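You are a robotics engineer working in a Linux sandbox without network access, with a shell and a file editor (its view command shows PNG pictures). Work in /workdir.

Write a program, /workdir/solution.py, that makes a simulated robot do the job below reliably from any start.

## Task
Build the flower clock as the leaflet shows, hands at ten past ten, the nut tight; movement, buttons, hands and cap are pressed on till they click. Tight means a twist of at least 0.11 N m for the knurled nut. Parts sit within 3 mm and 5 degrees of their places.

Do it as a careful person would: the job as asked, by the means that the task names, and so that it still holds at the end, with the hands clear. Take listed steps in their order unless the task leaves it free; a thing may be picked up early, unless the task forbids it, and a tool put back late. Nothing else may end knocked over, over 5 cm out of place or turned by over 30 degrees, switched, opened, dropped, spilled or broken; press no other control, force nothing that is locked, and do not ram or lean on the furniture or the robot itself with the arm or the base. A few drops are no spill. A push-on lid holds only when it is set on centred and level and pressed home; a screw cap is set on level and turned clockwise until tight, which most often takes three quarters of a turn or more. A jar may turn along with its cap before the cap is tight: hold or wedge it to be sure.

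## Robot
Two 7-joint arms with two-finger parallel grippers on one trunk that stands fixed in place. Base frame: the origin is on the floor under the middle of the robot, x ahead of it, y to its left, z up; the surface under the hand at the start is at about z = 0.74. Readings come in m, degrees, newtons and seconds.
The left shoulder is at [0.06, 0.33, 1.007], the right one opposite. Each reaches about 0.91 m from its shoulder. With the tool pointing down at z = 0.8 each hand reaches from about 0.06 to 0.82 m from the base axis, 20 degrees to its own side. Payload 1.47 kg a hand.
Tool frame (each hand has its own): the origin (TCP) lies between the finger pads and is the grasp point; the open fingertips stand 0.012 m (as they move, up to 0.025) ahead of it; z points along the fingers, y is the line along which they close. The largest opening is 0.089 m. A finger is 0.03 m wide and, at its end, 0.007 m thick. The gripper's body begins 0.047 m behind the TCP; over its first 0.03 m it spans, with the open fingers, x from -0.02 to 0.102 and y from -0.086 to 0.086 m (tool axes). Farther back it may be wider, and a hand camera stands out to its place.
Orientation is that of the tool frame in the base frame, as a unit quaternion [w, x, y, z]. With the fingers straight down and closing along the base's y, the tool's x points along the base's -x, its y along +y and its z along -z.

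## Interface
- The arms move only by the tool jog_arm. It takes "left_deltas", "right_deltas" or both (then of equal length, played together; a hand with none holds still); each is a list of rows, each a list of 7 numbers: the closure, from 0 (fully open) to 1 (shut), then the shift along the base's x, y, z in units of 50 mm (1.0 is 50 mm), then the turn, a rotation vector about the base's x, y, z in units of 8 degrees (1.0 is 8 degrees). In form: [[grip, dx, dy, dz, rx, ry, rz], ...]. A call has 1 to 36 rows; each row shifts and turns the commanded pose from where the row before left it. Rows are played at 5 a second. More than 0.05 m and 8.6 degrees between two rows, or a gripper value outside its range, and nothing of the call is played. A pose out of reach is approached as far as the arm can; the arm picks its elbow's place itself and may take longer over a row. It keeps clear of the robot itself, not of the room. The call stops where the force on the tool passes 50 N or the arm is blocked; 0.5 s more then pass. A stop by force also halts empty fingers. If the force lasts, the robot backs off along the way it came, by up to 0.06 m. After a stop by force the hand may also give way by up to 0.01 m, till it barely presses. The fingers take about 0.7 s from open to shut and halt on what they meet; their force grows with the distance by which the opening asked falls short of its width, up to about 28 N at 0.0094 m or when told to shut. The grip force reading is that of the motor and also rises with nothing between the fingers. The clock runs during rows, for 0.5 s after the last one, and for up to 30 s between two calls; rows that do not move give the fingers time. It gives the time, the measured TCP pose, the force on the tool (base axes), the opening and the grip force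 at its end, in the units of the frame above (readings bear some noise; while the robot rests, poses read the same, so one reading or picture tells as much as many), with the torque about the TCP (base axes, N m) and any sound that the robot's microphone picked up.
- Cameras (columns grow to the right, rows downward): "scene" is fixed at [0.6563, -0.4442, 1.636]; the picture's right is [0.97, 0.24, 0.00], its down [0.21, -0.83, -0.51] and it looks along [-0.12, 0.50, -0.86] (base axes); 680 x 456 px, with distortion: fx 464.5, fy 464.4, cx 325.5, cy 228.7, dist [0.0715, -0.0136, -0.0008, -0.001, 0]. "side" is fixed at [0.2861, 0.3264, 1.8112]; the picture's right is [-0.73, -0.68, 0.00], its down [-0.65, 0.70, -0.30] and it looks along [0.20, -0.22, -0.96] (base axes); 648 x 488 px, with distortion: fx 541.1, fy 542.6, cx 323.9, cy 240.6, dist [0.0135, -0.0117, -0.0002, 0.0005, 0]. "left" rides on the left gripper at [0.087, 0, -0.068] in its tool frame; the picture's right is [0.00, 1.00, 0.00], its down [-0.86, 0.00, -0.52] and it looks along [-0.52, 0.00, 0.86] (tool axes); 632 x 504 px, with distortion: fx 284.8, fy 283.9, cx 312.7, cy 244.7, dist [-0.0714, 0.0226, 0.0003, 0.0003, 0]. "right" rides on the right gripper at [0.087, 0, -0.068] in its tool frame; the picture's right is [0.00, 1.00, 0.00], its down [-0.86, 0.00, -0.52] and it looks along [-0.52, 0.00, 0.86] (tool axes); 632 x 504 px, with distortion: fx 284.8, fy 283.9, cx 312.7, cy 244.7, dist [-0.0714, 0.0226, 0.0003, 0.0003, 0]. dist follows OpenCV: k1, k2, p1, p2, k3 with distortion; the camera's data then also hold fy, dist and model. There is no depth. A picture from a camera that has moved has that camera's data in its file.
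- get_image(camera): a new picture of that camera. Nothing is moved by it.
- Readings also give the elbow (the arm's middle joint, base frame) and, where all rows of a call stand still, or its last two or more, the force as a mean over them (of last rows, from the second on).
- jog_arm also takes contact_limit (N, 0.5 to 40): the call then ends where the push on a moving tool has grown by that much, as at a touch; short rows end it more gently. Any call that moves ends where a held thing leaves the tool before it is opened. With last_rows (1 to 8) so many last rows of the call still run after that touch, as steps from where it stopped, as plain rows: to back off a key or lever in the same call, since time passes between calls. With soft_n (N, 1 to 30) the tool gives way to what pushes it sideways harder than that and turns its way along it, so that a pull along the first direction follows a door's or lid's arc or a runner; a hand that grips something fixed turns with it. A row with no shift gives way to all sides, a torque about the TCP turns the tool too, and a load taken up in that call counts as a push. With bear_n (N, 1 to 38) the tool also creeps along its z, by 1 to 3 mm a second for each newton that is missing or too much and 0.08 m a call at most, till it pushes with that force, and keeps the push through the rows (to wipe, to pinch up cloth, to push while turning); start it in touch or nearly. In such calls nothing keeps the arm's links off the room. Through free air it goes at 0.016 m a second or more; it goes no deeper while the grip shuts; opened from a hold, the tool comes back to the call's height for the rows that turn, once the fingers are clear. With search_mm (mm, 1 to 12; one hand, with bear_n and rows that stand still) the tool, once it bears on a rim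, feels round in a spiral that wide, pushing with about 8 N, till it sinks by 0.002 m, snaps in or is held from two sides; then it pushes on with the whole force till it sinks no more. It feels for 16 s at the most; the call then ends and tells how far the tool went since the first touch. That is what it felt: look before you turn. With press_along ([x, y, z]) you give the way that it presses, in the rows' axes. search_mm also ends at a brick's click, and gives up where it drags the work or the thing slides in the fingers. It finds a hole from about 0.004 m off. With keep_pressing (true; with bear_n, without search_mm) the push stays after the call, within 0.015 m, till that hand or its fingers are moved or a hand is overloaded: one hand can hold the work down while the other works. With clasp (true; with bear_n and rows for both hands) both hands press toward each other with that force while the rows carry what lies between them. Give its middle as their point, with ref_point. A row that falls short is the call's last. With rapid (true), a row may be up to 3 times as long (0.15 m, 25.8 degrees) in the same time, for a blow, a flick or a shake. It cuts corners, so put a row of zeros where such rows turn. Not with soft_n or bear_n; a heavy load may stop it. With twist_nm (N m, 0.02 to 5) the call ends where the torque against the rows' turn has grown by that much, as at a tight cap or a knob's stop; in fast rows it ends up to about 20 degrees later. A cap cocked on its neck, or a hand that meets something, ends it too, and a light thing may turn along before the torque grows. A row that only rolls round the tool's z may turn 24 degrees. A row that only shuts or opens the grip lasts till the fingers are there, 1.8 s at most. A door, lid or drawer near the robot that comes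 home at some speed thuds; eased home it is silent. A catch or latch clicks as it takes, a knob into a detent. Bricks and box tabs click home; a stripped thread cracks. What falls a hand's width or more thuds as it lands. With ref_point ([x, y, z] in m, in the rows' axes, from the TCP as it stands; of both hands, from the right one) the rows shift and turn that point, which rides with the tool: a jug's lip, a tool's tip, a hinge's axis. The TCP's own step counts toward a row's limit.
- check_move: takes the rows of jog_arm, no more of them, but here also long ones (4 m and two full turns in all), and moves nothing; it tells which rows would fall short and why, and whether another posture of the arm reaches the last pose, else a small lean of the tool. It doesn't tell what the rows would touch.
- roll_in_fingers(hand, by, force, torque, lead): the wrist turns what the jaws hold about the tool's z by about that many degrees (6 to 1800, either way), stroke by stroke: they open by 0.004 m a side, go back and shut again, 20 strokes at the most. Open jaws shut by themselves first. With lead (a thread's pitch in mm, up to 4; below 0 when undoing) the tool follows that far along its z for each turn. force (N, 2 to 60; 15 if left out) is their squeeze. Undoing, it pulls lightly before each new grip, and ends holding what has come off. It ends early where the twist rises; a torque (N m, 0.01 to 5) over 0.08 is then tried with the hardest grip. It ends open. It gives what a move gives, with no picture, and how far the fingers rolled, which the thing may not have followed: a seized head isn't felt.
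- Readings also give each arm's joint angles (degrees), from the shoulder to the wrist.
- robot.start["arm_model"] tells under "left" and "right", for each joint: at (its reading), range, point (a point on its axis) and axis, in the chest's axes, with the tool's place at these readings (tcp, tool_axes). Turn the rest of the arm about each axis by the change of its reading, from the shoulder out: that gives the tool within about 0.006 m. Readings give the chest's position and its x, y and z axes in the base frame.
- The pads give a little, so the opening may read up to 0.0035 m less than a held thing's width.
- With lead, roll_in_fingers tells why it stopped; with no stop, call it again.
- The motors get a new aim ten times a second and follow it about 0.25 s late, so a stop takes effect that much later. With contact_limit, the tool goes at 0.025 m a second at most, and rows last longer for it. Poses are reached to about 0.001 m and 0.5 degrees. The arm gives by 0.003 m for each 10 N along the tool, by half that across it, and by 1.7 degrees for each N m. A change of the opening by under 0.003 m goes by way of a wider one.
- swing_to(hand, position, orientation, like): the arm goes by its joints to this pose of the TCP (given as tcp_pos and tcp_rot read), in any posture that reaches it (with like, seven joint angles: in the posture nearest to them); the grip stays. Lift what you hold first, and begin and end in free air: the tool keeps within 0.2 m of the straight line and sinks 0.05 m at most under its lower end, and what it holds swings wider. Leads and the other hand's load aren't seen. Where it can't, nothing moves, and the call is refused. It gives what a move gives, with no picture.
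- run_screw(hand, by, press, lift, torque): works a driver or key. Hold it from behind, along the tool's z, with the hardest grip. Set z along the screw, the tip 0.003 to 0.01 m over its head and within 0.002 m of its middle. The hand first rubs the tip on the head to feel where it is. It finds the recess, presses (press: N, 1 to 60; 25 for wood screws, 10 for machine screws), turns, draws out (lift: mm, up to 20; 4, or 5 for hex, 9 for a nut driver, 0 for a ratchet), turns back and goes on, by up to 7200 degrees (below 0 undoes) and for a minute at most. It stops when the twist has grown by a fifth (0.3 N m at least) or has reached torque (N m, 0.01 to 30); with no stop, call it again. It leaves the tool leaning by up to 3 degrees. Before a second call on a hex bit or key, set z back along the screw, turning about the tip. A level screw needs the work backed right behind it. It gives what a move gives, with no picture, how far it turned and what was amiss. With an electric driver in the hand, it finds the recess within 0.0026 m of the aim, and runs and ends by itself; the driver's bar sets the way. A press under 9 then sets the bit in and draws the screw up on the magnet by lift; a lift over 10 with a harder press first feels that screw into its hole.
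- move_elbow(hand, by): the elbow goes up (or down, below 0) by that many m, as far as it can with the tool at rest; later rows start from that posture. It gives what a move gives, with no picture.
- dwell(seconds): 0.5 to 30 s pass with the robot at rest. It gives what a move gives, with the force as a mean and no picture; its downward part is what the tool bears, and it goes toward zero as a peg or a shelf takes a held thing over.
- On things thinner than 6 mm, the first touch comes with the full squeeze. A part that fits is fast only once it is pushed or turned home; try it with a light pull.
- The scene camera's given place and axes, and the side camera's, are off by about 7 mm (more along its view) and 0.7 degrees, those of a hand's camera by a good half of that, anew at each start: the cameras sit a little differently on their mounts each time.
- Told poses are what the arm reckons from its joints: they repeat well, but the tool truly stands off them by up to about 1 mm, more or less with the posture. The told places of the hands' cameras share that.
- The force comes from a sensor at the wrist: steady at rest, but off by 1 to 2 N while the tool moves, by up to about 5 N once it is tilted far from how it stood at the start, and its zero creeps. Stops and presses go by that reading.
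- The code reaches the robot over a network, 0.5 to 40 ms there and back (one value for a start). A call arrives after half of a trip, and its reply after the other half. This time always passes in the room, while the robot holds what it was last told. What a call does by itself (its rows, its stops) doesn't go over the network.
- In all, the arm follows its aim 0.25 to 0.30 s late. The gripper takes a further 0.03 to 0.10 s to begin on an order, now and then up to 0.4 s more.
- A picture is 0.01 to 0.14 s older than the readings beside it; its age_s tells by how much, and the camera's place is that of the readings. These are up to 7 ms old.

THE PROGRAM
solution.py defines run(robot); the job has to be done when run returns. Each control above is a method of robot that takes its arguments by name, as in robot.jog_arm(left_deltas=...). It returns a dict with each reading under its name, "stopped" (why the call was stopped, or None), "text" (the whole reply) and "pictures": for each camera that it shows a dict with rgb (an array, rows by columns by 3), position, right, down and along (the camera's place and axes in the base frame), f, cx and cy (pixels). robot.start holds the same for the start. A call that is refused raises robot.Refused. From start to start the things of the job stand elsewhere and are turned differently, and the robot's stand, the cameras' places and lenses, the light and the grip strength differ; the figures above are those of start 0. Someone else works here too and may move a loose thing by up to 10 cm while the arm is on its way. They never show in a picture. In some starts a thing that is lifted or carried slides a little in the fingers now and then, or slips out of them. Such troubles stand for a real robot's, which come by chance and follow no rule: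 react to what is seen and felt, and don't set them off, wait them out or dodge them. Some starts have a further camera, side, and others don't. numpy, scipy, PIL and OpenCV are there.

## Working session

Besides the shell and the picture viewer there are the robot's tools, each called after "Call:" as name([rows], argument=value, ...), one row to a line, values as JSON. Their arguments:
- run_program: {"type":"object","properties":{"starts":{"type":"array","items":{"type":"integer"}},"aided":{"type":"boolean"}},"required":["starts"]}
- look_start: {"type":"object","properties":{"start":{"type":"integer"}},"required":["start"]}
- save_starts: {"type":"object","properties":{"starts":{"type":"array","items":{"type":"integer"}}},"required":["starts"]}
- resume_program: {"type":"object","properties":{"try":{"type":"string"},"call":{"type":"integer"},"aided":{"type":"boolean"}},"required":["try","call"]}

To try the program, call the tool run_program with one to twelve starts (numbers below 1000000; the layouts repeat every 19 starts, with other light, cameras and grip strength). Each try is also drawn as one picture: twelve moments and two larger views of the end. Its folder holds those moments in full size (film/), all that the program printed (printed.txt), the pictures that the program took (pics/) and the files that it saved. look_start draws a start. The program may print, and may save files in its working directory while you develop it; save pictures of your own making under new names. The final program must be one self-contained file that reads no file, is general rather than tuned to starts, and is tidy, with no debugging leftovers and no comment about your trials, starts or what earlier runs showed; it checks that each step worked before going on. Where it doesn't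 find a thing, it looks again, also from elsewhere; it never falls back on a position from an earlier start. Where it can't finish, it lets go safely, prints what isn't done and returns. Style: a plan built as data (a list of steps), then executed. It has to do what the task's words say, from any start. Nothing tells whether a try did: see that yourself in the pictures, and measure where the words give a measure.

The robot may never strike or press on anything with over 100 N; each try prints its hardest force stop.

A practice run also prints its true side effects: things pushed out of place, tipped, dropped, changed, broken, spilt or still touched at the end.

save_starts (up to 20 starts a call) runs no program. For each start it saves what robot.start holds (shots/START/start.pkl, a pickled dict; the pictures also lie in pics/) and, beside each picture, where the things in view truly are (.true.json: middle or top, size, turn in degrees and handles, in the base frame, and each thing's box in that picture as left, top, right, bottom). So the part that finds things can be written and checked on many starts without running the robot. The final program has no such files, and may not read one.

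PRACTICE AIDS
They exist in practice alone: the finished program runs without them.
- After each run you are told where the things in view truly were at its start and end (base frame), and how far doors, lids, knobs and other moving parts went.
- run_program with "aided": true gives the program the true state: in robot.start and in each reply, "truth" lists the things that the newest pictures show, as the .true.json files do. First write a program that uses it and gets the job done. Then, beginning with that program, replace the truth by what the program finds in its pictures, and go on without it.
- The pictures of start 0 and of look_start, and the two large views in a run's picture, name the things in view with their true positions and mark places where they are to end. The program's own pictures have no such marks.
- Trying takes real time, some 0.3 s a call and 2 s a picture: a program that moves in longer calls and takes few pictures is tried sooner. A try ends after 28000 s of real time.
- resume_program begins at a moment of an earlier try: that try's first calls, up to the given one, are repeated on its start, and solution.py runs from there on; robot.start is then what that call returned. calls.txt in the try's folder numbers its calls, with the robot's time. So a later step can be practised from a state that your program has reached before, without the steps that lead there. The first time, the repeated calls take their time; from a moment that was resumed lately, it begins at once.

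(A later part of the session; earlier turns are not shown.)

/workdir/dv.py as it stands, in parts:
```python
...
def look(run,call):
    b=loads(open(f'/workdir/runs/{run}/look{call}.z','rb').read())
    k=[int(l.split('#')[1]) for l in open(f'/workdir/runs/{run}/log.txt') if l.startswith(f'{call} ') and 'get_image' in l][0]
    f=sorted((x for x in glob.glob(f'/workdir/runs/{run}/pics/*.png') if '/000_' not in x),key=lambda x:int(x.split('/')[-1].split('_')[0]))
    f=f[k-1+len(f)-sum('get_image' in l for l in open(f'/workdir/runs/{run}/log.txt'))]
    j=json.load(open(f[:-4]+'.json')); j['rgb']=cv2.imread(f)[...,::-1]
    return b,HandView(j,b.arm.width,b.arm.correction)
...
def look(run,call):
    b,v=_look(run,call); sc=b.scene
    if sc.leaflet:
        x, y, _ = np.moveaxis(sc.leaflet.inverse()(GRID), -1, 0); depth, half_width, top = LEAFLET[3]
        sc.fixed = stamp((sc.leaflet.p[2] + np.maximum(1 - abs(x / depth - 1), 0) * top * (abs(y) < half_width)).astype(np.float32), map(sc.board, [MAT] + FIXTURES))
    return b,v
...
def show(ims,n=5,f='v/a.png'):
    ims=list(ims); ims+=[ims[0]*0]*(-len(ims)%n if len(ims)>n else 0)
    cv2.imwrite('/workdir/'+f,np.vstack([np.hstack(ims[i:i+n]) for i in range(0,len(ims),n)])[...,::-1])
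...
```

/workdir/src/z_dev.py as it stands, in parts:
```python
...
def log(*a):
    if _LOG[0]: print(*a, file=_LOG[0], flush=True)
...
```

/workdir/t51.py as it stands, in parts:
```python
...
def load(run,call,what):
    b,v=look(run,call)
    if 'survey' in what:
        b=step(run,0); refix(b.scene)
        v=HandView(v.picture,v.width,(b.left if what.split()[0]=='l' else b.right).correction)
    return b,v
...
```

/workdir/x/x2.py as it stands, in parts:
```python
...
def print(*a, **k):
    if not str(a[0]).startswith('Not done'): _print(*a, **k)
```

Call:
run_program(starts=[30,31,32,33,34,35,36,37], aided=true)

```text
start 30: the program ran to its end; ended at 297 s after 164 calls; force stops 0; side effects: none; picture: runs/027_start30/film.png
truly, at the start (base frame, m): rubber washer middle [0.532, 0.215, 0.758], turned -90.0 degrees; brass washer middle [0.592, 0.215, 0.758], turned -90.0 degrees; clock dial middle [0.652, 0.37, 0.774], turned -55.0 degrees; clock movement middle [0.88, -0.27, 0.765], turned 38.0 degrees; knurled nut middle [0.652, 0.215, 0.753], turned -90.0 degrees; purple flower button middle [0.573, -0.295, 0.754], turned 105.0 degrees; yellow flower button middle [0.477, 0.045, 0.745], turned -153.0 degrees; pink flower button middle [0.604, -0.348, 0.754], turned -133.0 degrees; blue flower button middle [0.497, 0.129, 0.754], turned -175.0 degrees; purple flower button middle [0.685, -0.087, 0.754], turned 40.0 degrees; yellow flower button middle [0.762, -0.101, 0.754], turned 106.0 degrees; pink flower button middle [0.496, -0.018, 0.754], turned -148.0 degrees; blue flower button middle [0.631, -0.133, 0.754], turned -107.0 degrees; purple flower button middle [0.682, -0.279, 0.754], turned -114.0 degrees;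 yellow flower button middle [0.529, -0.203, 0.754], turned 155.0 degrees; pink flower button middle [0.546, 0.176, 0.754], turned -87.0 degrees
truly, at the end (base frame, m): rubber washer middle [0.642, 0.069, 0.774], turned -98.0 degrees; brass washer middle [0.592, 0.215, 0.758], turned -90.0 degrees; clock dial middle [0.642, 0.07, 0.777], turned -90.0 degrees; clock movement middle [0.648, 0.07, 0.782], turned -90.0 degrees; knurled nut middle [0.652, 0.215, 0.753], turned -90.0 degrees; purple flower button middle [0.573, -0.295, 0.754], turned 105.0 degrees; yellow flower button middle [0.477, 0.045, 0.745], turned -153.0 degrees; pink flower button middle [0.604, -0.348, 0.754], turned -133.0 degrees; blue flower button middle [0.497, 0.129, 0.754], turned -175.0 degrees; purple flower button middle [0.685, -0.087, 0.754], turned 40.0 degrees; yellow flower button middle [0.762, -0.101, 0.754], turned 106.0 degrees; pink flower button middle [0.496, -0.018, 0.754], turned -148.0 degrees; blue flower button middle [0.631, -0.133, 0.754], turned -107.0 degrees; purple flower button middle [0.682, -0.279, 0.754], turned -114.0 degrees; yellow flower button middle [0.529, -0.203, 0.754], turned 155.0 degrees; pink flower button middle [0.546, 0.176, 0.754], turned -87.0 degrees
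inject 0 movement: the part slipped out of the fingers
inject 2 dial: the part slipped out of the fingers
Not done: brass washer, nut, purple button at 12, yellow button at 1, pink button at 2, blue button at 3, purple button at 4, yellow button at 5, pink button at 6, blue button at 7, purple button at 8, yellow button at 9, pink button at 10, blue button at 11, hour hand, minute hand, cap
sim 297s real 444s cpu 32s calls 164 pics 43 0:135 1:37 2:79

start 31: the program ran to its end; ended at 922 s after 472 calls; force stops 0; side effects: none; picture: runs/027_start31/film.png
truly, at the start (base frame, m): rubber washer middle [0.432, 0.165, 0.758], turned -90.0 degrees; brass washer middle [0.492, 0.165, 0.758], turned -90.0 degrees; clock dial middle [0.552, 0.32, 0.774], turned -55.0 degrees; clock movement middle [0.664, -0.187, 0.774], turned -176.0 degrees; knurled nut middle [0.43, 0.085, 0.753], turned -79.0 degrees; purple flower button middle [0.583, -0.135, 0.754], turned -14.0 degrees; yellow flower button middle [0.463, -0.193, 0.754], turned -32.0 degrees; pink flower button middle [0.497, -0.244, 0.754], turned 113.0 degrees; blue flower button middle [0.391, -0.401, 0.752], turned 158.0 degrees; purple flower button middle [0.427, -0.003, 0.754], turned -166.0 degrees; yellow flower button middle [0.429, -0.073, 0.754], turned -24.0 degrees; pink flower button middle [0.556, -0.087, 0.754], turned 57.0 degrees; blue flower button middle [0.405, -0.177, 0.754], turned 102.0 degrees; purple flower button middle [0.36, -0.092, 0.745], turned 91.0 degrees; yellow flower button middle [0.669, -0.375, 0.754], turned 49.0 degrees; pink flower button middle [0.444, -0.305, 0.754], turned -79.0 degrees
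truly, at the end (base frame, m): rubber washer middle [0.432, 0.165, 0.758], turned -90.0 degrees; brass washer middle [0.492, 0.165, 0.758], turned -90.0 degrees; clock dial middle [0.552, 0.32, 0.774], turned -55.0 degrees; clock movement middle [0.539, -0.005, 0.788], turned -105.0 degrees; knurled nut middle [0.43, 0.085, 0.753], turned -79.0 degrees; purple flower button middle [0.583, -0.135, 0.754], turned -14.0 degrees; yellow flower button middle [0.463, -0.193, 0.754], turned -32.0 degrees; pink flower button middle [0.497, -0.244, 0.754], turned 113.0 degrees; blue flower button middle [0.391, -0.401, 0.752], turned 158.0 degrees; purple flower button middle [0.427, -0.003, 0.754], turned -166.0 degrees; yellow flower button middle [0.429, -0.073, 0.754], turned -24.0 degrees; pink flower button middle [0.556, -0.087, 0.754], turned 57.0 degrees; blue flower button middle [0.405, -0.177, 0.754], turned 102.0 degrees; purple flower button middle [0.36, -0.092, 0.745], turned 91.0 degrees; yellow flower button middle [0.669, -0.375, 0.754], turned 49.0 degrees; pink flower button middle [0.444, -0.305, 0.754], turned -79.0 degrees
inject 0 movement: the part slipped out of the fingers
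movement: the fingers met something over the movement
movement: the fingers met something over the movement
movement: the fingers met something over the movement
movement: the fingers met something over the movement
movement: the fingers met something over the movement
movement: the fingers met something over the movement
movement: the fingers met something over the movement
Not done: movement, rubber washer, dial, brass washer, nut, purple button at 12, yellow button at 1, pink button at 2, blue button at 3, purple button at 4, yellow button at 5, pink button at 6, blue button at 7, purple button at 8, yellow button at 9, pink button at 10, blue button at 11, hour hand, minute hand, cap
sim 922s real 1130s cpu 115s calls 472 pics 165 0:879!

start 32: the program ran to its end; ended at 233 s after 133 calls; force stops 0; side effects: none; picture: runs/027_start32/film.png
truly, at the start (base frame, m): rubber washer middle [0.482, 0.165, 0.758], turned -90.0 degrees; brass washer middle [0.542, 0.165, 0.758], turned -90.0 degrees; clock dial middle [0.602, 0.32, 0.774], turned -55.0 degrees; clock movement middle [0.598, -0.153, 0.774], turned 14.0 degrees; knurled nut middle [0.602, 0.165, 0.753], turned -90.0 degrees; purple flower button middle [0.662, -0.354, 0.754], turned 92.0 degrees; yellow flower button middle [0.593, -0.303, 0.754], turned 157.0 degrees; pink flower button middle [0.483, -0.356, 0.754], turned -107.0 degrees; blue flower button middle [0.721, -0.092, 0.754], turned 4.0 degrees; purple flower button middle [0.482, -0.002, 0.754], turned 77.0 degrees; yellow flower button middle [0.518, -0.288, 0.754], turned -52.0 degrees; pink flower button middle [0.493, -0.213, 0.754], turned -104.0 degrees; blue flower button middle [0.595, -0.375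, 0.754], turned -32.0 degrees; purple flower button middle [0.736, -0.177, 0.754], turned 35.0 degrees; yellow flower button middle [0.55, -0.396, 0.754], turned -170.0 degrees; pink flower button middle [0.463, -0.085, 0.754], turned -157.0 degrees
truly, at the end (base frame, m): brass washer middle [0.542, 0.165, 0.758], turned -90.0 degrees; clock dial middle [0.592, 0.02, 0.777], turned -90.0 degrees; clock movement middle [0.598, 0.02, 0.782], turned -90.0 degrees; knurled nut middle [0.602, 0.165, 0.753], turned -90.0 degrees; purple flower button middle [0.662, -0.354, 0.754], turned 92.0 degrees; yellow flower button middle [0.593, -0.303, 0.754], turned 157.0 degrees; pink flower button middle [0.483, -0.356, 0.754], turned -107.0 degrees; blue flower button middle [0.721, -0.092, 0.754], turned 4.0 degrees; purple flower button middle [0.482, -0.002, 0.754], turned 77.0 degrees; yellow flower button middle [0.518, -0.288, 0.754], turned -52.0 degrees; pink flower button middle [0.493, -0.213, 0.754], turned -104.0 degrees; blue flower button middle [0.595, -0.375, 0.754], turned -32.0 degrees; purple flower button middle [0.736, -0.177, 0.754], turned 35.0 degrees; yellow flower button middle [0.55, -0.396, 0.754], turned -170.0 degrees; pink flower button middle [0.463, -0.085, 0.754], turned -157.0 degrees; blue flower button middle [0.4, -0.414, 0.745], turned 64.0 degrees
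inject 0 movement: the part slipped out of the fingers
inject 2 dial: the part slipped out of the fingers
Not done: brass washer, nut, purple button at 12, yellow button at 1, pink button at 2, blue button at 3, purple button at 4, yellow button at 5, pink button at 6, blue button at 7, purple button at 8, yellow button at 9, pink button at 10, blue button at 11, hour hand, minute hand, cap
sim 232s real 321s cpu 23s calls 133 pics 39 0:70 1:40 2:82

start 33: the program ran to its end; ended at 238 s after 132 calls; force stops 0; side effects: none; picture: runs/027_start33/film.png
truly, at the start (base frame, m): rubber washer middle [0.382, 0.165, 0.758], turned -90.0 degrees; brass washer middle [0.442, 0.165, 0.758], turned -90.0 degrees; clock dial middle [0.502, 0.32, 0.774], turned -55.0 degrees; clock movement middle [0.591, -0.192, 0.774], turned 17.0 degrees; knurled nut middle [0.502, 0.165, 0.753], turned -90.0 degrees; purple flower button middle [0.353, -0.016, 0.754], turned 164.0 degrees; yellow flower button middle [0.351, -0.094, 0.754], turned 31.0 degrees; pink flower button middle [0.329, -0.154, 0.745], turned -140.0 degrees; blue flower button middle [0.524, -0.32, 0.754], turned -91.0 degrees; purple flower button middle [0.517, -0.126, 0.754], turned -179.0 degrees; yellow flower button middle [0.429, -0.39, 0.754], turned 105.0 degrees; pink flower button middle [0.334, -0.28, 0.75], turned -84.0 degrees; blue flower button middle [0.452, -0.289, 0.754], turned -1.0 degrees; purple flower button middle [0.345, 0.113, 0.754], turned 124.0 degrees; yellow flower button middle [0.335, 0.049, 0.751], turned 77.0 degrees; pink flower button middle [0.591, -0.099, 0.754], turned -145.0 degrees
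truly, at the end (base frame, m): rubber washer middle [0.494, 0.021, 0.774], turned -91.0 degrees; brass washer middle [0.442, 0.165, 0.758], turned -90.0 degrees; clock dial middle [0.493, 0.02, 0.777], turned -90.0 degrees; clock movement middle [0.5, 0.02, 0.782], turned -90.0 degrees; knurled nut middle [0.502, 0.165, 0.753], turned -90.0 degrees; purple flower button middle [0.353, -0.016, 0.754], turned 164.0 degrees; yellow flower button middle [0.351, -0.094, 0.754], turned 31.0 degrees; pink flower button middle [0.329, -0.154, 0.745], turned -140.0 degrees; blue flower button middle [0.524, -0.32, 0.754], turned -91.0 degrees; purple flower button middle [0.515, -0.114, 0.754], turned 176.0 degrees; yellow flower button middle [0.429, -0.39, 0.754], turned 105.0 degrees; pink flower button middle [0.334, -0.28, 0.75], turned -85.0 degrees; blue flower button middle [0.452, -0.289, 0.754], turned -1.0 degrees; purple flower button middle [0.345, 0.113, 0.754], turned 124.0 degrees; yellow flower button middle [0.335, 0.049, 0.751], turned 77.0 degrees; pink flower button middle [0.591, -0.099, 0.754], turned -145.0 degrees
inject 0 movement: the part slipped out of the fingers
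inject 2 dial: the part slipped out of the fingers
Not done: brass washer, nut, purple button at 12, yellow button at 1, pink button at 2, blue button at 3, purple button at 4, yellow button at 5, pink button at 6, blue button at 7, purple button at 8, yellow button at 9, pink button at 10, blue button at 11, hour hand, minute hand, cap
sim 238s real 328s cpu 25s calls 132 pics 39 0:71 1:40 2:82

start 34: the program ran to its end; ended at 232 s after 134 calls; force stops 0; side effects: none; picture: runs/027_start34/film.png
truly, at the start (base frame, m): rubber washer middle [0.382, 0.265, 0.758], turned -90.0 degrees; brass washer middle [0.442, 0.265, 0.758], turned -90.0 degrees; clock dial middle [0.502, 0.42, 0.774], turned -55.0 degrees; clock movement middle [0.531, -0.088, 0.774], turned 88.0 degrees; knurled nut middle [0.502, 0.265, 0.753], turned -90.0 degrees; purple flower button middle [0.744, -0.228, 0.745], turned 4.0 degrees; yellow flower button middle [0.313, -0.097, 0.745], turned 137.0 degrees; pink flower button middle [0.387, -0.256, 0.754], turned 36.0 degrees; blue flower button middle [0.311, 0.104, 0.745], turned -2.0 degrees; purple flower button middle [0.345, 0.035, 0.754], turned 162.0 degrees; yellow flower button middle [0.518, -0.299, 0.754], turned -54.0 degrees; pink flower button middle [0.472, -0.249, 0.754], turned -94.0 degrees; blue flower button middle [0.434, -0.037, 0.754], turned 53.0 degrees; purple flower button middle [0.368, -0.063, 0.754], turned 83.0 degrees; yellow flower button middle [0.638, 0.014, 0.754], turned 96.0 degrees; pink flower button middle [0.617, -0.115, 0.754], turned -73.0 degrees
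truly, at the end (base frame, m): rubber washer middle [0.493, 0.121, 0.774], turned -90.0 degrees; brass washer middle [0.442, 0.265, 0.758], turned -90.0 degrees; clock dial middle [0.492, 0.121, 0.777], turned -90.0 degrees; clock movement middle [0.498, 0.121, 0.782], turned -90.0 degrees; knurled nut middle [0.502, 0.265, 0.753], turned -90.0 degrees; purple flower button middle [0.744, -0.228, 0.745], turned 4.0 degrees; yellow flower button middle [0.313, -0.097, 0.745], turned 137.0 degrees; pink flower button middle [0.387, -0.256, 0.754], turned 36.0 degrees; blue flower button middle [0.311, 0.104, 0.745], turned -2.0 degrees; purple flower button middle [0.345, 0.035, 0.754], turned 162.0 degrees; yellow flower button middle [0.518, -0.299, 0.754], turned -54.0 degrees; pink flower button middle [0.472, -0.249, 0.754], turned -94.0 degrees; blue flower button middle [0.434, -0.037, 0.754], turned 53.0 degrees; purple flower button middle [0.368, -0.063, 0.754], turned 83.0 degrees; yellow flower button middle [0.638, 0.014, 0.754], turned 96.0 degrees; pink flower button middle [0.617, -0.115, 0.754], turned -73.0 degrees
inject 0 movement: the part slipped out of the fingers
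inject 2 dial: the part slipped out of the fingers
Not done: brass washer, nut, purple button at 12, yellow button at 1, pink button at 2, blue button at 3, purple button at 4, yellow button at 5, pink button at 6, blue button at 7, purple button at 8, yellow button at 9, pink button at 10, blue button at 11, hour hand, minute hand, cap
sim 232s real 346s cpu 26s calls 134 pics 42 0:77 1:40 2:73

start 35: the program ran to its end; ended at 1165 s after 561 calls; force stops 0; side effects: none; picture: runs/027_start35/film.png
truly, at the start (base frame, m): rubber washer middle [0.532, 0.115, 0.758], turned -90.0 degrees; brass washer middle [0.592, 0.115, 0.758], turned -90.0 degrees; clock dial middle [0.652, 0.27, 0.774], turned -55.0 degrees; clock movement middle [0.737, -0.228, 0.774], turned 175.0 degrees; knurled nut middle [0.652, 0.115, 0.753], turned -90.0 degrees; purple flower button middle [0.464, -0.307, 0.745], turned -28.0 degrees; yellow flower button middle [0.512, -0.356, 0.754], turned -131.0 degrees; pink flower button middle [0.828, -0.359, 0.745], turned 81.0 degrees; blue flower button middle [0.505, -0.039, 0.754], turned 112.0 degrees; purple flower button middle [0.726, -0.157, 0.754], turned 107.0 degrees; yellow flower button middle [0.479, -0.264, 0.745], turned -4.0 degrees; pink flower button middle [0.472, -0.115, 0.745], turned -12.0 degrees; blue flower button middle [0.517, -0.433, 0.754], turned -89.0 degrees; purple flower button middle [0.519, -0.101, 0.754], turned 112.0 degrees; yellow flower button middle [0.585, -0.43, 0.754], turned -12.0 degrees; pink flower button middle [0.65, -0.138, 0.754], turned -17.0 degrees
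truly, at the end (base frame, m): rubber washer middle [0.532, 0.115, 0.758], turned -90.0 degrees; brass washer middle [0.592, 0.115, 0.758], turned -90.0 degrees; clock dial middle [0.652, 0.27, 0.774], turned -55.0 degrees; clock movement middle [0.545, 0.049, 0.774], turned -90.0 degrees; knurled nut middle [0.652, 0.115, 0.753], turned -90.0 degrees; purple flower button middle [0.464, -0.307, 0.745], turned -28.0 degrees; yellow flower button middle [0.512, -0.356, 0.754], turned -131.0 degrees; pink flower button middle [0.828, -0.359, 0.745], turned 81.0 degrees; blue flower button middle [0.505, -0.039, 0.754], turned 112.0 degrees; purple flower button middle [0.726, -0.157, 0.754], turned 107.0 degrees; yellow flower button middle [0.479, -0.264, 0.745], turned -4.0 degrees; pink flower button middle [0.472, -0.115, 0.745], turned -12.0 degrees; blue flower button middle [0.517, -0.433, 0.754], turned -89.0 degrees; purple flower button middle [0.519, -0.101, 0.754], turned 112.0 degrees; yellow flower button middle [0.585, -0.43, 0.754], turned -12.0 degrees; pink flower button middle [0.65, -0.138, 0.754], turned -17.0 degrees
inject 0 movement: the part slipped out of the fingers
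movement: the fingers met something over the movement
movement: the fingers met something over the movement
movement: no movement was found
movement: the fingers met something over the movement
movement: the fingers met something over the movement
movement: the fingers met something over the movement
movement: the movement would not go on
Not done: movement, rubber washer, dial, brass washer, nut, purple button at 12, yellow button at 1, pink button at 2, blue button at 3, purple button at 4, yellow button at 5, pink button at 6, blue button at 7, purple button at 8, yellow button at 9, pink button at 10, blue button at 11, hour hand, minute hand, cap
sim 1165s real 1513s cpu 121s calls 561 pics 193 0:1112!

start 36: the program ran to its end; ended at 251 s after 143 calls; force stops 0; side effects: none; picture: runs/027_start36/film.png
truly, at the start (base frame, m): rubber washer middle [0.532, 0.215, 0.758], turned -90.0 degrees; brass washer middle [0.592, 0.215, 0.758], turned -90.0 degrees; clock dial middle [0.652, 0.37, 0.774], turned -55.0 degrees; clock movement middle [0.719, -0.133, 0.774], turned -47.0 degrees; knurled nut middle [0.652, 0.215, 0.753], turned -90.0 degrees; purple flower button middle [0.765, -0.307, 0.754], turned -136.0 degrees; yellow flower button middle [0.462, 0.183, 0.745], turned 7.0 degrees; pink flower button middle [0.702, -0.339, 0.754], turned -140.0 degrees; blue flower button middle [0.514, 0.04, 0.754], turned 58.0 degrees; purple flower button middle [0.466, -0.122, 0.745], turned -145.0 degrees; yellow flower button middle [0.673, -0.286, 0.754], turned 24.0 degrees; pink flower button middle [0.569, -0.149, 0.754], turned 123.0 degrees; blue flower button middle [0.598, -0.052, 0.754], turned -90.0 degrees; purple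 flower button middle [0.605, -0.091, 0.754], turned -93.0 degrees; yellow flower button middle [0.83, -0.228, 0.745], turned -156.0 degrees; pink flower button middle [0.637, -0.193, 0.754], turned -134.0 degrees
truly, at the end (base frame, m): rubber washer middle [0.642, 0.069, 0.774], turned -91.0 degrees; brass washer middle [0.592, 0.215, 0.758], turned -90.0 degrees; clock dial middle [0.642, 0.07, 0.777], turned -91.0 degrees; clock movement middle [0.648, 0.07, 0.782], turned -91.0 degrees; knurled nut middle [0.652, 0.215, 0.753], turned -90.0 degrees; purple flower button middle [0.765, -0.307, 0.754], turned -136.0 degrees; yellow flower button middle [0.462, 0.183, 0.745], turned 7.0 degrees; pink flower button middle [0.702, -0.339, 0.754], turned -140.0 degrees; blue flower button middle [0.514, 0.04, 0.754], turned 58.0 degrees; purple flower button middle [0.466, -0.122, 0.745], turned -145.0 degrees; yellow flower button middle [0.673, -0.286, 0.754], turned 24.0 degrees; pink flower button middle [0.569, -0.149, 0.754], turned 123.0 degrees; blue flower button middle [0.598, -0.052, 0.754], turned -90.0 degrees; purple flower button middle [0.605, -0.091, 0.754], turned -93.0 degrees; yellow flower button middle [0.83, -0.228, 0.745], turned -156.0 degrees; pink flower button middle [0.637, -0.193, 0.754], turned -134.0 degrees
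inject 0 movement: the part slipped out of the fingers
inject 2 dial: the part slipped out of the fingers
Not done: brass washer, nut, purple button at 12, yellow button at 1, pink button at 2, blue button at 3, purple button at 4, yellow button at 5, pink button at 6, blue button at 7, purple button at 8, yellow button at 9, pink button at 10, blue button at 11, hour hand, minute hand, cap
sim 251s real 356s cpu 25s calls 143 pics 42 0:73 1:45 2:93

start 37: the program ran to its end; ended at 276 s after 155 calls; force stops 0; side effects: none; picture: runs/027_start37/film.png
truly, at the start (base frame, m): rubber washer middle [0.482, 0.165, 0.758], turned -90.0 degrees; brass washer middle [0.542, 0.165, 0.758], turned -90.0 degrees; clock dial middle [0.602, 0.32, 0.774], turned -55.0 degrees; clock movement middle [0.56, -0.232, 0.774], turned -21.0 degrees; knurled nut middle [0.602, 0.165, 0.753], turned -90.0 degrees; purple flower button middle [0.658, -0.386, 0.754], turned -73.0 degrees; yellow flower button middle [0.436, -0.108, 0.751], turned -63.0 degrees; pink flower button middle [0.527, -0.152, 0.754], turned -116.0 degrees; blue flower button middle [0.4, -0.315, 0.745], turned 116.0 degrees; purple flower button middle [0.663, -0.209, 0.754], turned -46.0 degrees; yellow flower button middle [0.4, -0.377, 0.745], turned 54.0 degrees; pink flower button middle [0.637, -0.088, 0.754], turned -2.0 degrees; blue flower button middle [0.825, -0.252, 0.745], turned -15.0 degrees; purple flower button middle [0.734, -0.149, 0.754], turned -27.0 degrees; yellow flower button middle [0.778, -0.252, 0.745], turned -149.0 degrees; pink flower button middle [0.452, -0.021, 0.754], turned 143.0 degrees
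truly, at the end (base frame, m): brass washer middle [0.542, 0.162, 0.758], turned -96.0 degrees; clock dial middle [0.59, 0.021, 0.777], turned -90.0 degrees; clock movement middle [0.597, 0.021, 0.782], turned -90.0 degrees; knurled nut middle [0.602, 0.165, 0.753], turned -90.0 degrees; purple flower button middle [0.658, -0.386, 0.754], turned -73.0 degrees; yellow flower button middle [0.436, -0.108, 0.751], turned -63.0 degrees; pink flower button middle [0.527, -0.152, 0.754], turned -116.0 degrees; blue flower button middle [0.4, -0.315, 0.745], turned 116.0 degrees; purple flower button middle [0.663, -0.209, 0.754], turned -46.0 degrees; yellow flower button middle [0.4, -0.377, 0.745], turned 54.0 degrees; pink flower button middle [0.637, -0.088, 0.754], turned -2.0 degrees; blue flower button middle [0.825, -0.252, 0.745], turned -15.0 degrees; purple flower button middle [0.734, -0.149, 0.754], turned -27.0 degrees; yellow flower button middle [0.778, -0.252, 0.745], turned -149.0 degrees; pink flower button middle [0.452, -0.021, 0.754], turned 143.0 degrees; blue flower button middle [0.483, -0.336, 0.754], turned -88.0 degrees
inject 0 movement: the part slipped out of the fingers
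inject 2 dial: the part slipped out of the fingers
Not done: brass washer, nut, purple button at 12, yellow button at 1, pink button at 2, blue button at 3, purple button at 4, yellow button at 5, pink button at 6, blue button at 7, purple button at 8, yellow button at 9, pink button at 10, blue button at 11, hour hand, minute hand, cap
sim 276s real 388s cpu 30s calls 155 pics 45 0:74 1:41 2:121
```

```bash
cd /workdir; X="seen_at|travel|swing" W=200 ./L 027_start31 "INJECT" 0 30; echo; X="seen_at|travel|swing" W=200 ./L 027_start35 "INJECT" 0 26; cat > t74.py <<'EOF'
from dv import *
import sys
ims=[]
for r in sys.argv[1:]:
    L=[l for l in open(f'runs/{r}/log.txt')]; i=[k for k,l in enumerate(L) if 'INJECT' in l][0]
    cs=[int(l.split()[0]) for l in L[i:] if 'get_image' in l and ('inspect' in l or 'find_clock' in l)][:4]
    for c in cs:
        b,v=look(r,c); t=[t for t in pickle.load(open(f'runs/{r}/truth{c}.pk','rb')) if 'move' in t['name']]; 
        if t: print(r,c,t[0]['centre'],t[0]['tilt'],t[0]['yaw'],t[0]['foot_top_z'])
        ims.append(cv2.resize(v.rgb,(395,315)))
show(ims,4)
EOF
python t74.py 027_start31 027_start35
```

```text
 INJECT drop at row 13
42 83s r open_to 1r d(0.0 0.0 0.0) -> (541.8 18.9 845.2) F[-0.3,-0.2,-0.2] w79.9 g0.1 q31,48 
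 see_clock: True (542.6 21.5 749.0) y0.0 t0.1 [sup 0.84 n900 b0.20]
 see_clock: True (542.8 21.4 749.8) y0.0 t0.1 [sup 0.88 n894 b0.24]
 see_clock: True (542.9 21.6 749.6) y0.1 t0.1 [sup 0.82 n899 b0.24]
 see_clock: True (542.9 21.6 749.5) y0.0 t0.1 [sup 0.88 n895 b0.26]
 plan_grasp: movement (535.1 -5.9 749.2) y-15.5 t0.0 s0.76: right CARRY (535.1 -5.9 792.2) yaw -30 lean 0 in(0.0 0.0 42.9) ground True play 0.006
 inspect: movement (535.1 -5.9 749.2) y-15.5 t0.0 s0.76 -> movement (544.0 -9.6 749.3) y-15.0 t0.0 s0.47
 plan_grasp: movement (544.0 -9.6 749.3) y-15.0 t0.0 s0.47: right CARRY (544.0 -9.6 792.2) yaw -45 lean 0 in(0.0 0.0 42.9) ground True play 0.006
61 112s r grasp.move 3r d(-0.8 -0.4 -35.9) -> (543.0 -11.5 805.8) F[-0.3,0.2,-0.5] w19.6 g0.1 q2,-101 
62 113s r grasp.feel 9r d(0.2 0.6 -14.1) cl2.0 -> (543.2 -11.4 804.1) F[0.0,0.0,0.3] w19.6 g0.1 q2,-101 STOP3 
63 114s r open_to 1r d(0.0 0.0 0.0) -> (543.1 -11.5 804.1) F[-0.1,-0.1,-0.5] w27.8 g0.2 q2,-101 
 see_clock: True (542.7 21.3 749.4) y0.0 t0.1 [sup 0.85 n895 b0.20]
 see_clock: True (542.8 21.4 749.7) y0.0 t0.1 [sup 0.87 n895 b0.24]
 see_clock: True (543.0 21.5 749.5) y0.1 t0.1 [sup 0.82 n897 b0.25]
 see_clock: True (542.7 21.5 749.7) y0.0 t0.2 [sup 0.88 n895 b0.24]
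 plan_grasp: movement (544.0 -9.6 749.3) y-15.0 t0.0 s0.47: right CARRY (544.0 -9.6 792.2) yaw -150 lean 0 in(0.0 -0.0 42.9) ground True play 0.006
 inspect: movement (544.0 -9.6 749.3) y-15.0 t0.0 s0.47 -> None
 plan_grasp: movement (535.5 -5.7 749.2) y-15.3 t0.0 s0.79: right CARRY (535.5 -5.7 792.2) yaw -75 lean 0 in(0.0 0.0 42.9) ground True play 0.006
 inspect: movement (535.5 -5.7 749.2) y-15.3 t0.0 s0.79 -> None
 plan_grasp: movement (536.2 4.3 749.1) y-15.3 t0.0 s0.58: left CARRY (536.2 4.3 792.0) yaw 105 lean 0 in(-0.0 0.0 42.9) ground True play 0.006
 inspect: movement (536.2 4.3 749.1) y-15.3 t0.0 s0.58 -> movement (530.3 1.7 749.1) y-15.3 t0.0 s0.45
 plan_grasp: movement (530.3 1.7 749.1) y-15.3 t0.0 s0.45: left CARRY (530.3 1.7 792.1) yaw 105 lean 0 in(-0.0 0.0 42.9) ground True play 0.006
137 256s l grasp.move 3r d(-1.0 -0.4 -36.0) -> (531.4 2.3 804.9) F[-0.2,-0.3,-0.8] w19.6 g0.1 q16,-32 
138 257s l grasp.feel 8r d(0.5 -0.0 -13.1) cl2.0 -> (531.6 2.0 803.7) F[-0.2,-0.3,0.0] w19.6 g0.1 q16,-32 STOP3 
139 258s l open_to 1r d(0.0 0.0 0.0) -> (531.5 2.0 803.6) F[-0.3,-0.2,-0.6] w27.8 g0.0 q16,-32 
 see_clock: True (542.7 21.6 749.3) y0.0 t0.1 [sup 0.85 n897 b0.21]
 see_clock: True (542.8 21.4 749.7) y0.0 t0.1 [sup 0.88 n895 b0.25]
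 see_clock: True (542.9 21.8 749.5) y0.0 t0.2 [sup 0.90 n806 b0.22]
 see_clock: True (542.9 21.4 749.5) y0.0 t0.1 [sup 0.88 n892 b0.26]
 plan_grasp: movement (530.3 1.7 749.1) y-15.3 t0.0 s0.45: right CARRY (530.3 1.7 792.1) yaw -120 lean 0 in(-0.0 -0.0 42.9) ground True play 0.006

 INJECT drop at row 16
31 66s r open_to 1r d(0.0 0.0 0.0) -> (640.9 -28.3 845.2) F[0.0,-0.2,0.1] w80.0 g0.0 q32,40 
 see_clock: True (641.0 -29.9 748.6) y-0.0 t0.0 [sup 0.88 n894 b0.14]
 see_clock: True (641.0 -30.4 748.6) y-0.1 t0.1 [sup 0.86 n908 b0.16]
 see_clock: True (641.2 -30.2 748.5) y-0.0 t0.1 [sup 0.82 n886 b0.17]
 see_clock: True (640.8 -30.3 748.6) y-0.1 t0.1 [sup 0.87 n904 b0.16]
 plan_grasp: movement (652.1 -58.3 748.8) y-20.4 t0.0 s0.69: right CARRY (659.4 -63.5 791.7) yaw 145 lean 0 in(-9.0 -0.0 42.9) ground True play 0.006
 inspect: movement (652.1 -58.3 748.8) y-20.4 t0.0 s0.69 -> movement (641.9 -39.3 748.7) y-20.0 t0.0 s0.56
 plan_grasp: movement (641.9 -39.3 748.7) y-20.0 t0.0 s0.56: right CARRY (641.9 -39.3 791.7) yaw 145 lean 0 in(-0.0 0.0 42.9) ground True play 0.006
110 231s r grasp.move 3r d(0.3 0.4 -36.1) -> (642.7 -38.3 805.6) F[-0.1,-0.2,-0.1] w19.5 g0.0 q-8,58 
111 232s r grasp.feel 9r d(-0.8 0.4 -14.5) cl2.0 -> (642.6 -38.1 803.9) F[-0.2,-0.2,0.3] w19.5 g0.2 q-8,58 STOP3 
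112 233s r open_to 1r d(0.0 0.0 0.0) -> (642.6 -38.1 803.9) F[-0.4,-0.2,-0.2] w27.5 g0.1 q-8,58 
 see_clock: True (640.6 -30.4 748.6) y-0.0 t0.0 [sup 0.87 n892 b0.13]
 see_clock: True (640.7 -30.3 748.6) y-0.0 t0.1 [sup 0.86 n908 b0.16]
 see_clock: True (640.9 -30.4 748.8) y-0.1 t0.2 [sup 0.88 n833 b0.16]
 see_clock: True (640.9 -30.4 748.5) y-0.0 t0.1 [sup 0.86 n905 b0.17]
 plan_grasp: movement (641.9 -39.3 748.7) y-20.0 t0.0 s0.56: right CARRY (641.9 -39.3 791.7) yaw -155 lean 0 in(-0.0 -0.0 42.9) ground True play 0.006
 inspect: movement (641.9 -39.3 748.7) y-20.0 t0.0 s0.56 -> None
 plan_grasp: movement (654.2 -56.0 748.8) y-20.1 t0.0 s0.70: right CARRY (661.6 -61.2 791.7) yaw 145 lean 0 in(-9.0 0.0 42.9) ground True play 0.006
 inspect: movement (654.2 -56.0 748.8) y-20.1 t0.0 s0.70 -> movement (643.6 -37.2 748.7) y-19.6 t0.0 s0.57
 plan_grasp: movement (643.6 -37.2 748.7) y-19.6 t0.0 s0.57: right CARRY (643.6 -37.2 791.7) yaw 115 lean 0 in(-0.0 0.0 42.9) ground True play 0.006
186 394s r grasp.move 3r d(-0.4 0.8 -36.1) -> (642.9 -36.1 804.7) F[0.0,0.0,-0.1] w19.9 g0.0 q-25,80 
187 395s r grasp.feel 8r d(0.6 -0.0 -13.5) cl2.0 -> (644.0 -35.4 803.7) F[-0.2,0.3,0.2] w19.9 g0.0 q-25,80 STOP3 
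188 396s r open_to 1r d(0.0 0.0 0.0) -> (644.0 -35.4 803.7) F[-0.3,0.0,-0.3] w27.9 g0.1 q-25,80 
 see_clock: True (640.7 -30.2 748.5) y-0.0 t0.0 [sup 0.86 n893 b0.13]
 see_clock: True (640.7 -30.3 748.7) y-0.0 t0.1 [sup 0.86 n906 b0.17]
 see_clock: True (641.0 -30.1 748.9) y-0.0 t0.0 [sup 0.83 n881 b0.18]
027_start31 47 [0.538, -0.004, 0.788] 0 -105.0 [0.763, 0.813]
027_start31 59 [0.538, -0.004, 0.788] 0 -105.0 [0.763, 0.813]
027_start31 66 [0.538, -0.004, 0.788] 0 -105.0 [0.763, 0.813]
027_start31 76 [0.538, -0.004, 0.788] 0 -105.0 [0.763, 0.813]
027_start35 36 [0.656, -0.055, 0.788] 0 -110.0 [0.763, 0.813]
027_start35 108 [0.656, -0.055, 0.788] 0 -110.0 [0.763, 0.813]
027_start35 115 [0.658, -0.053, 0.788] 0 -110.0 [0.763, 0.813]
027_start35 125 [0.658, -0.053, 0.788] 0 -110.0 [0.763, 0.813]
```

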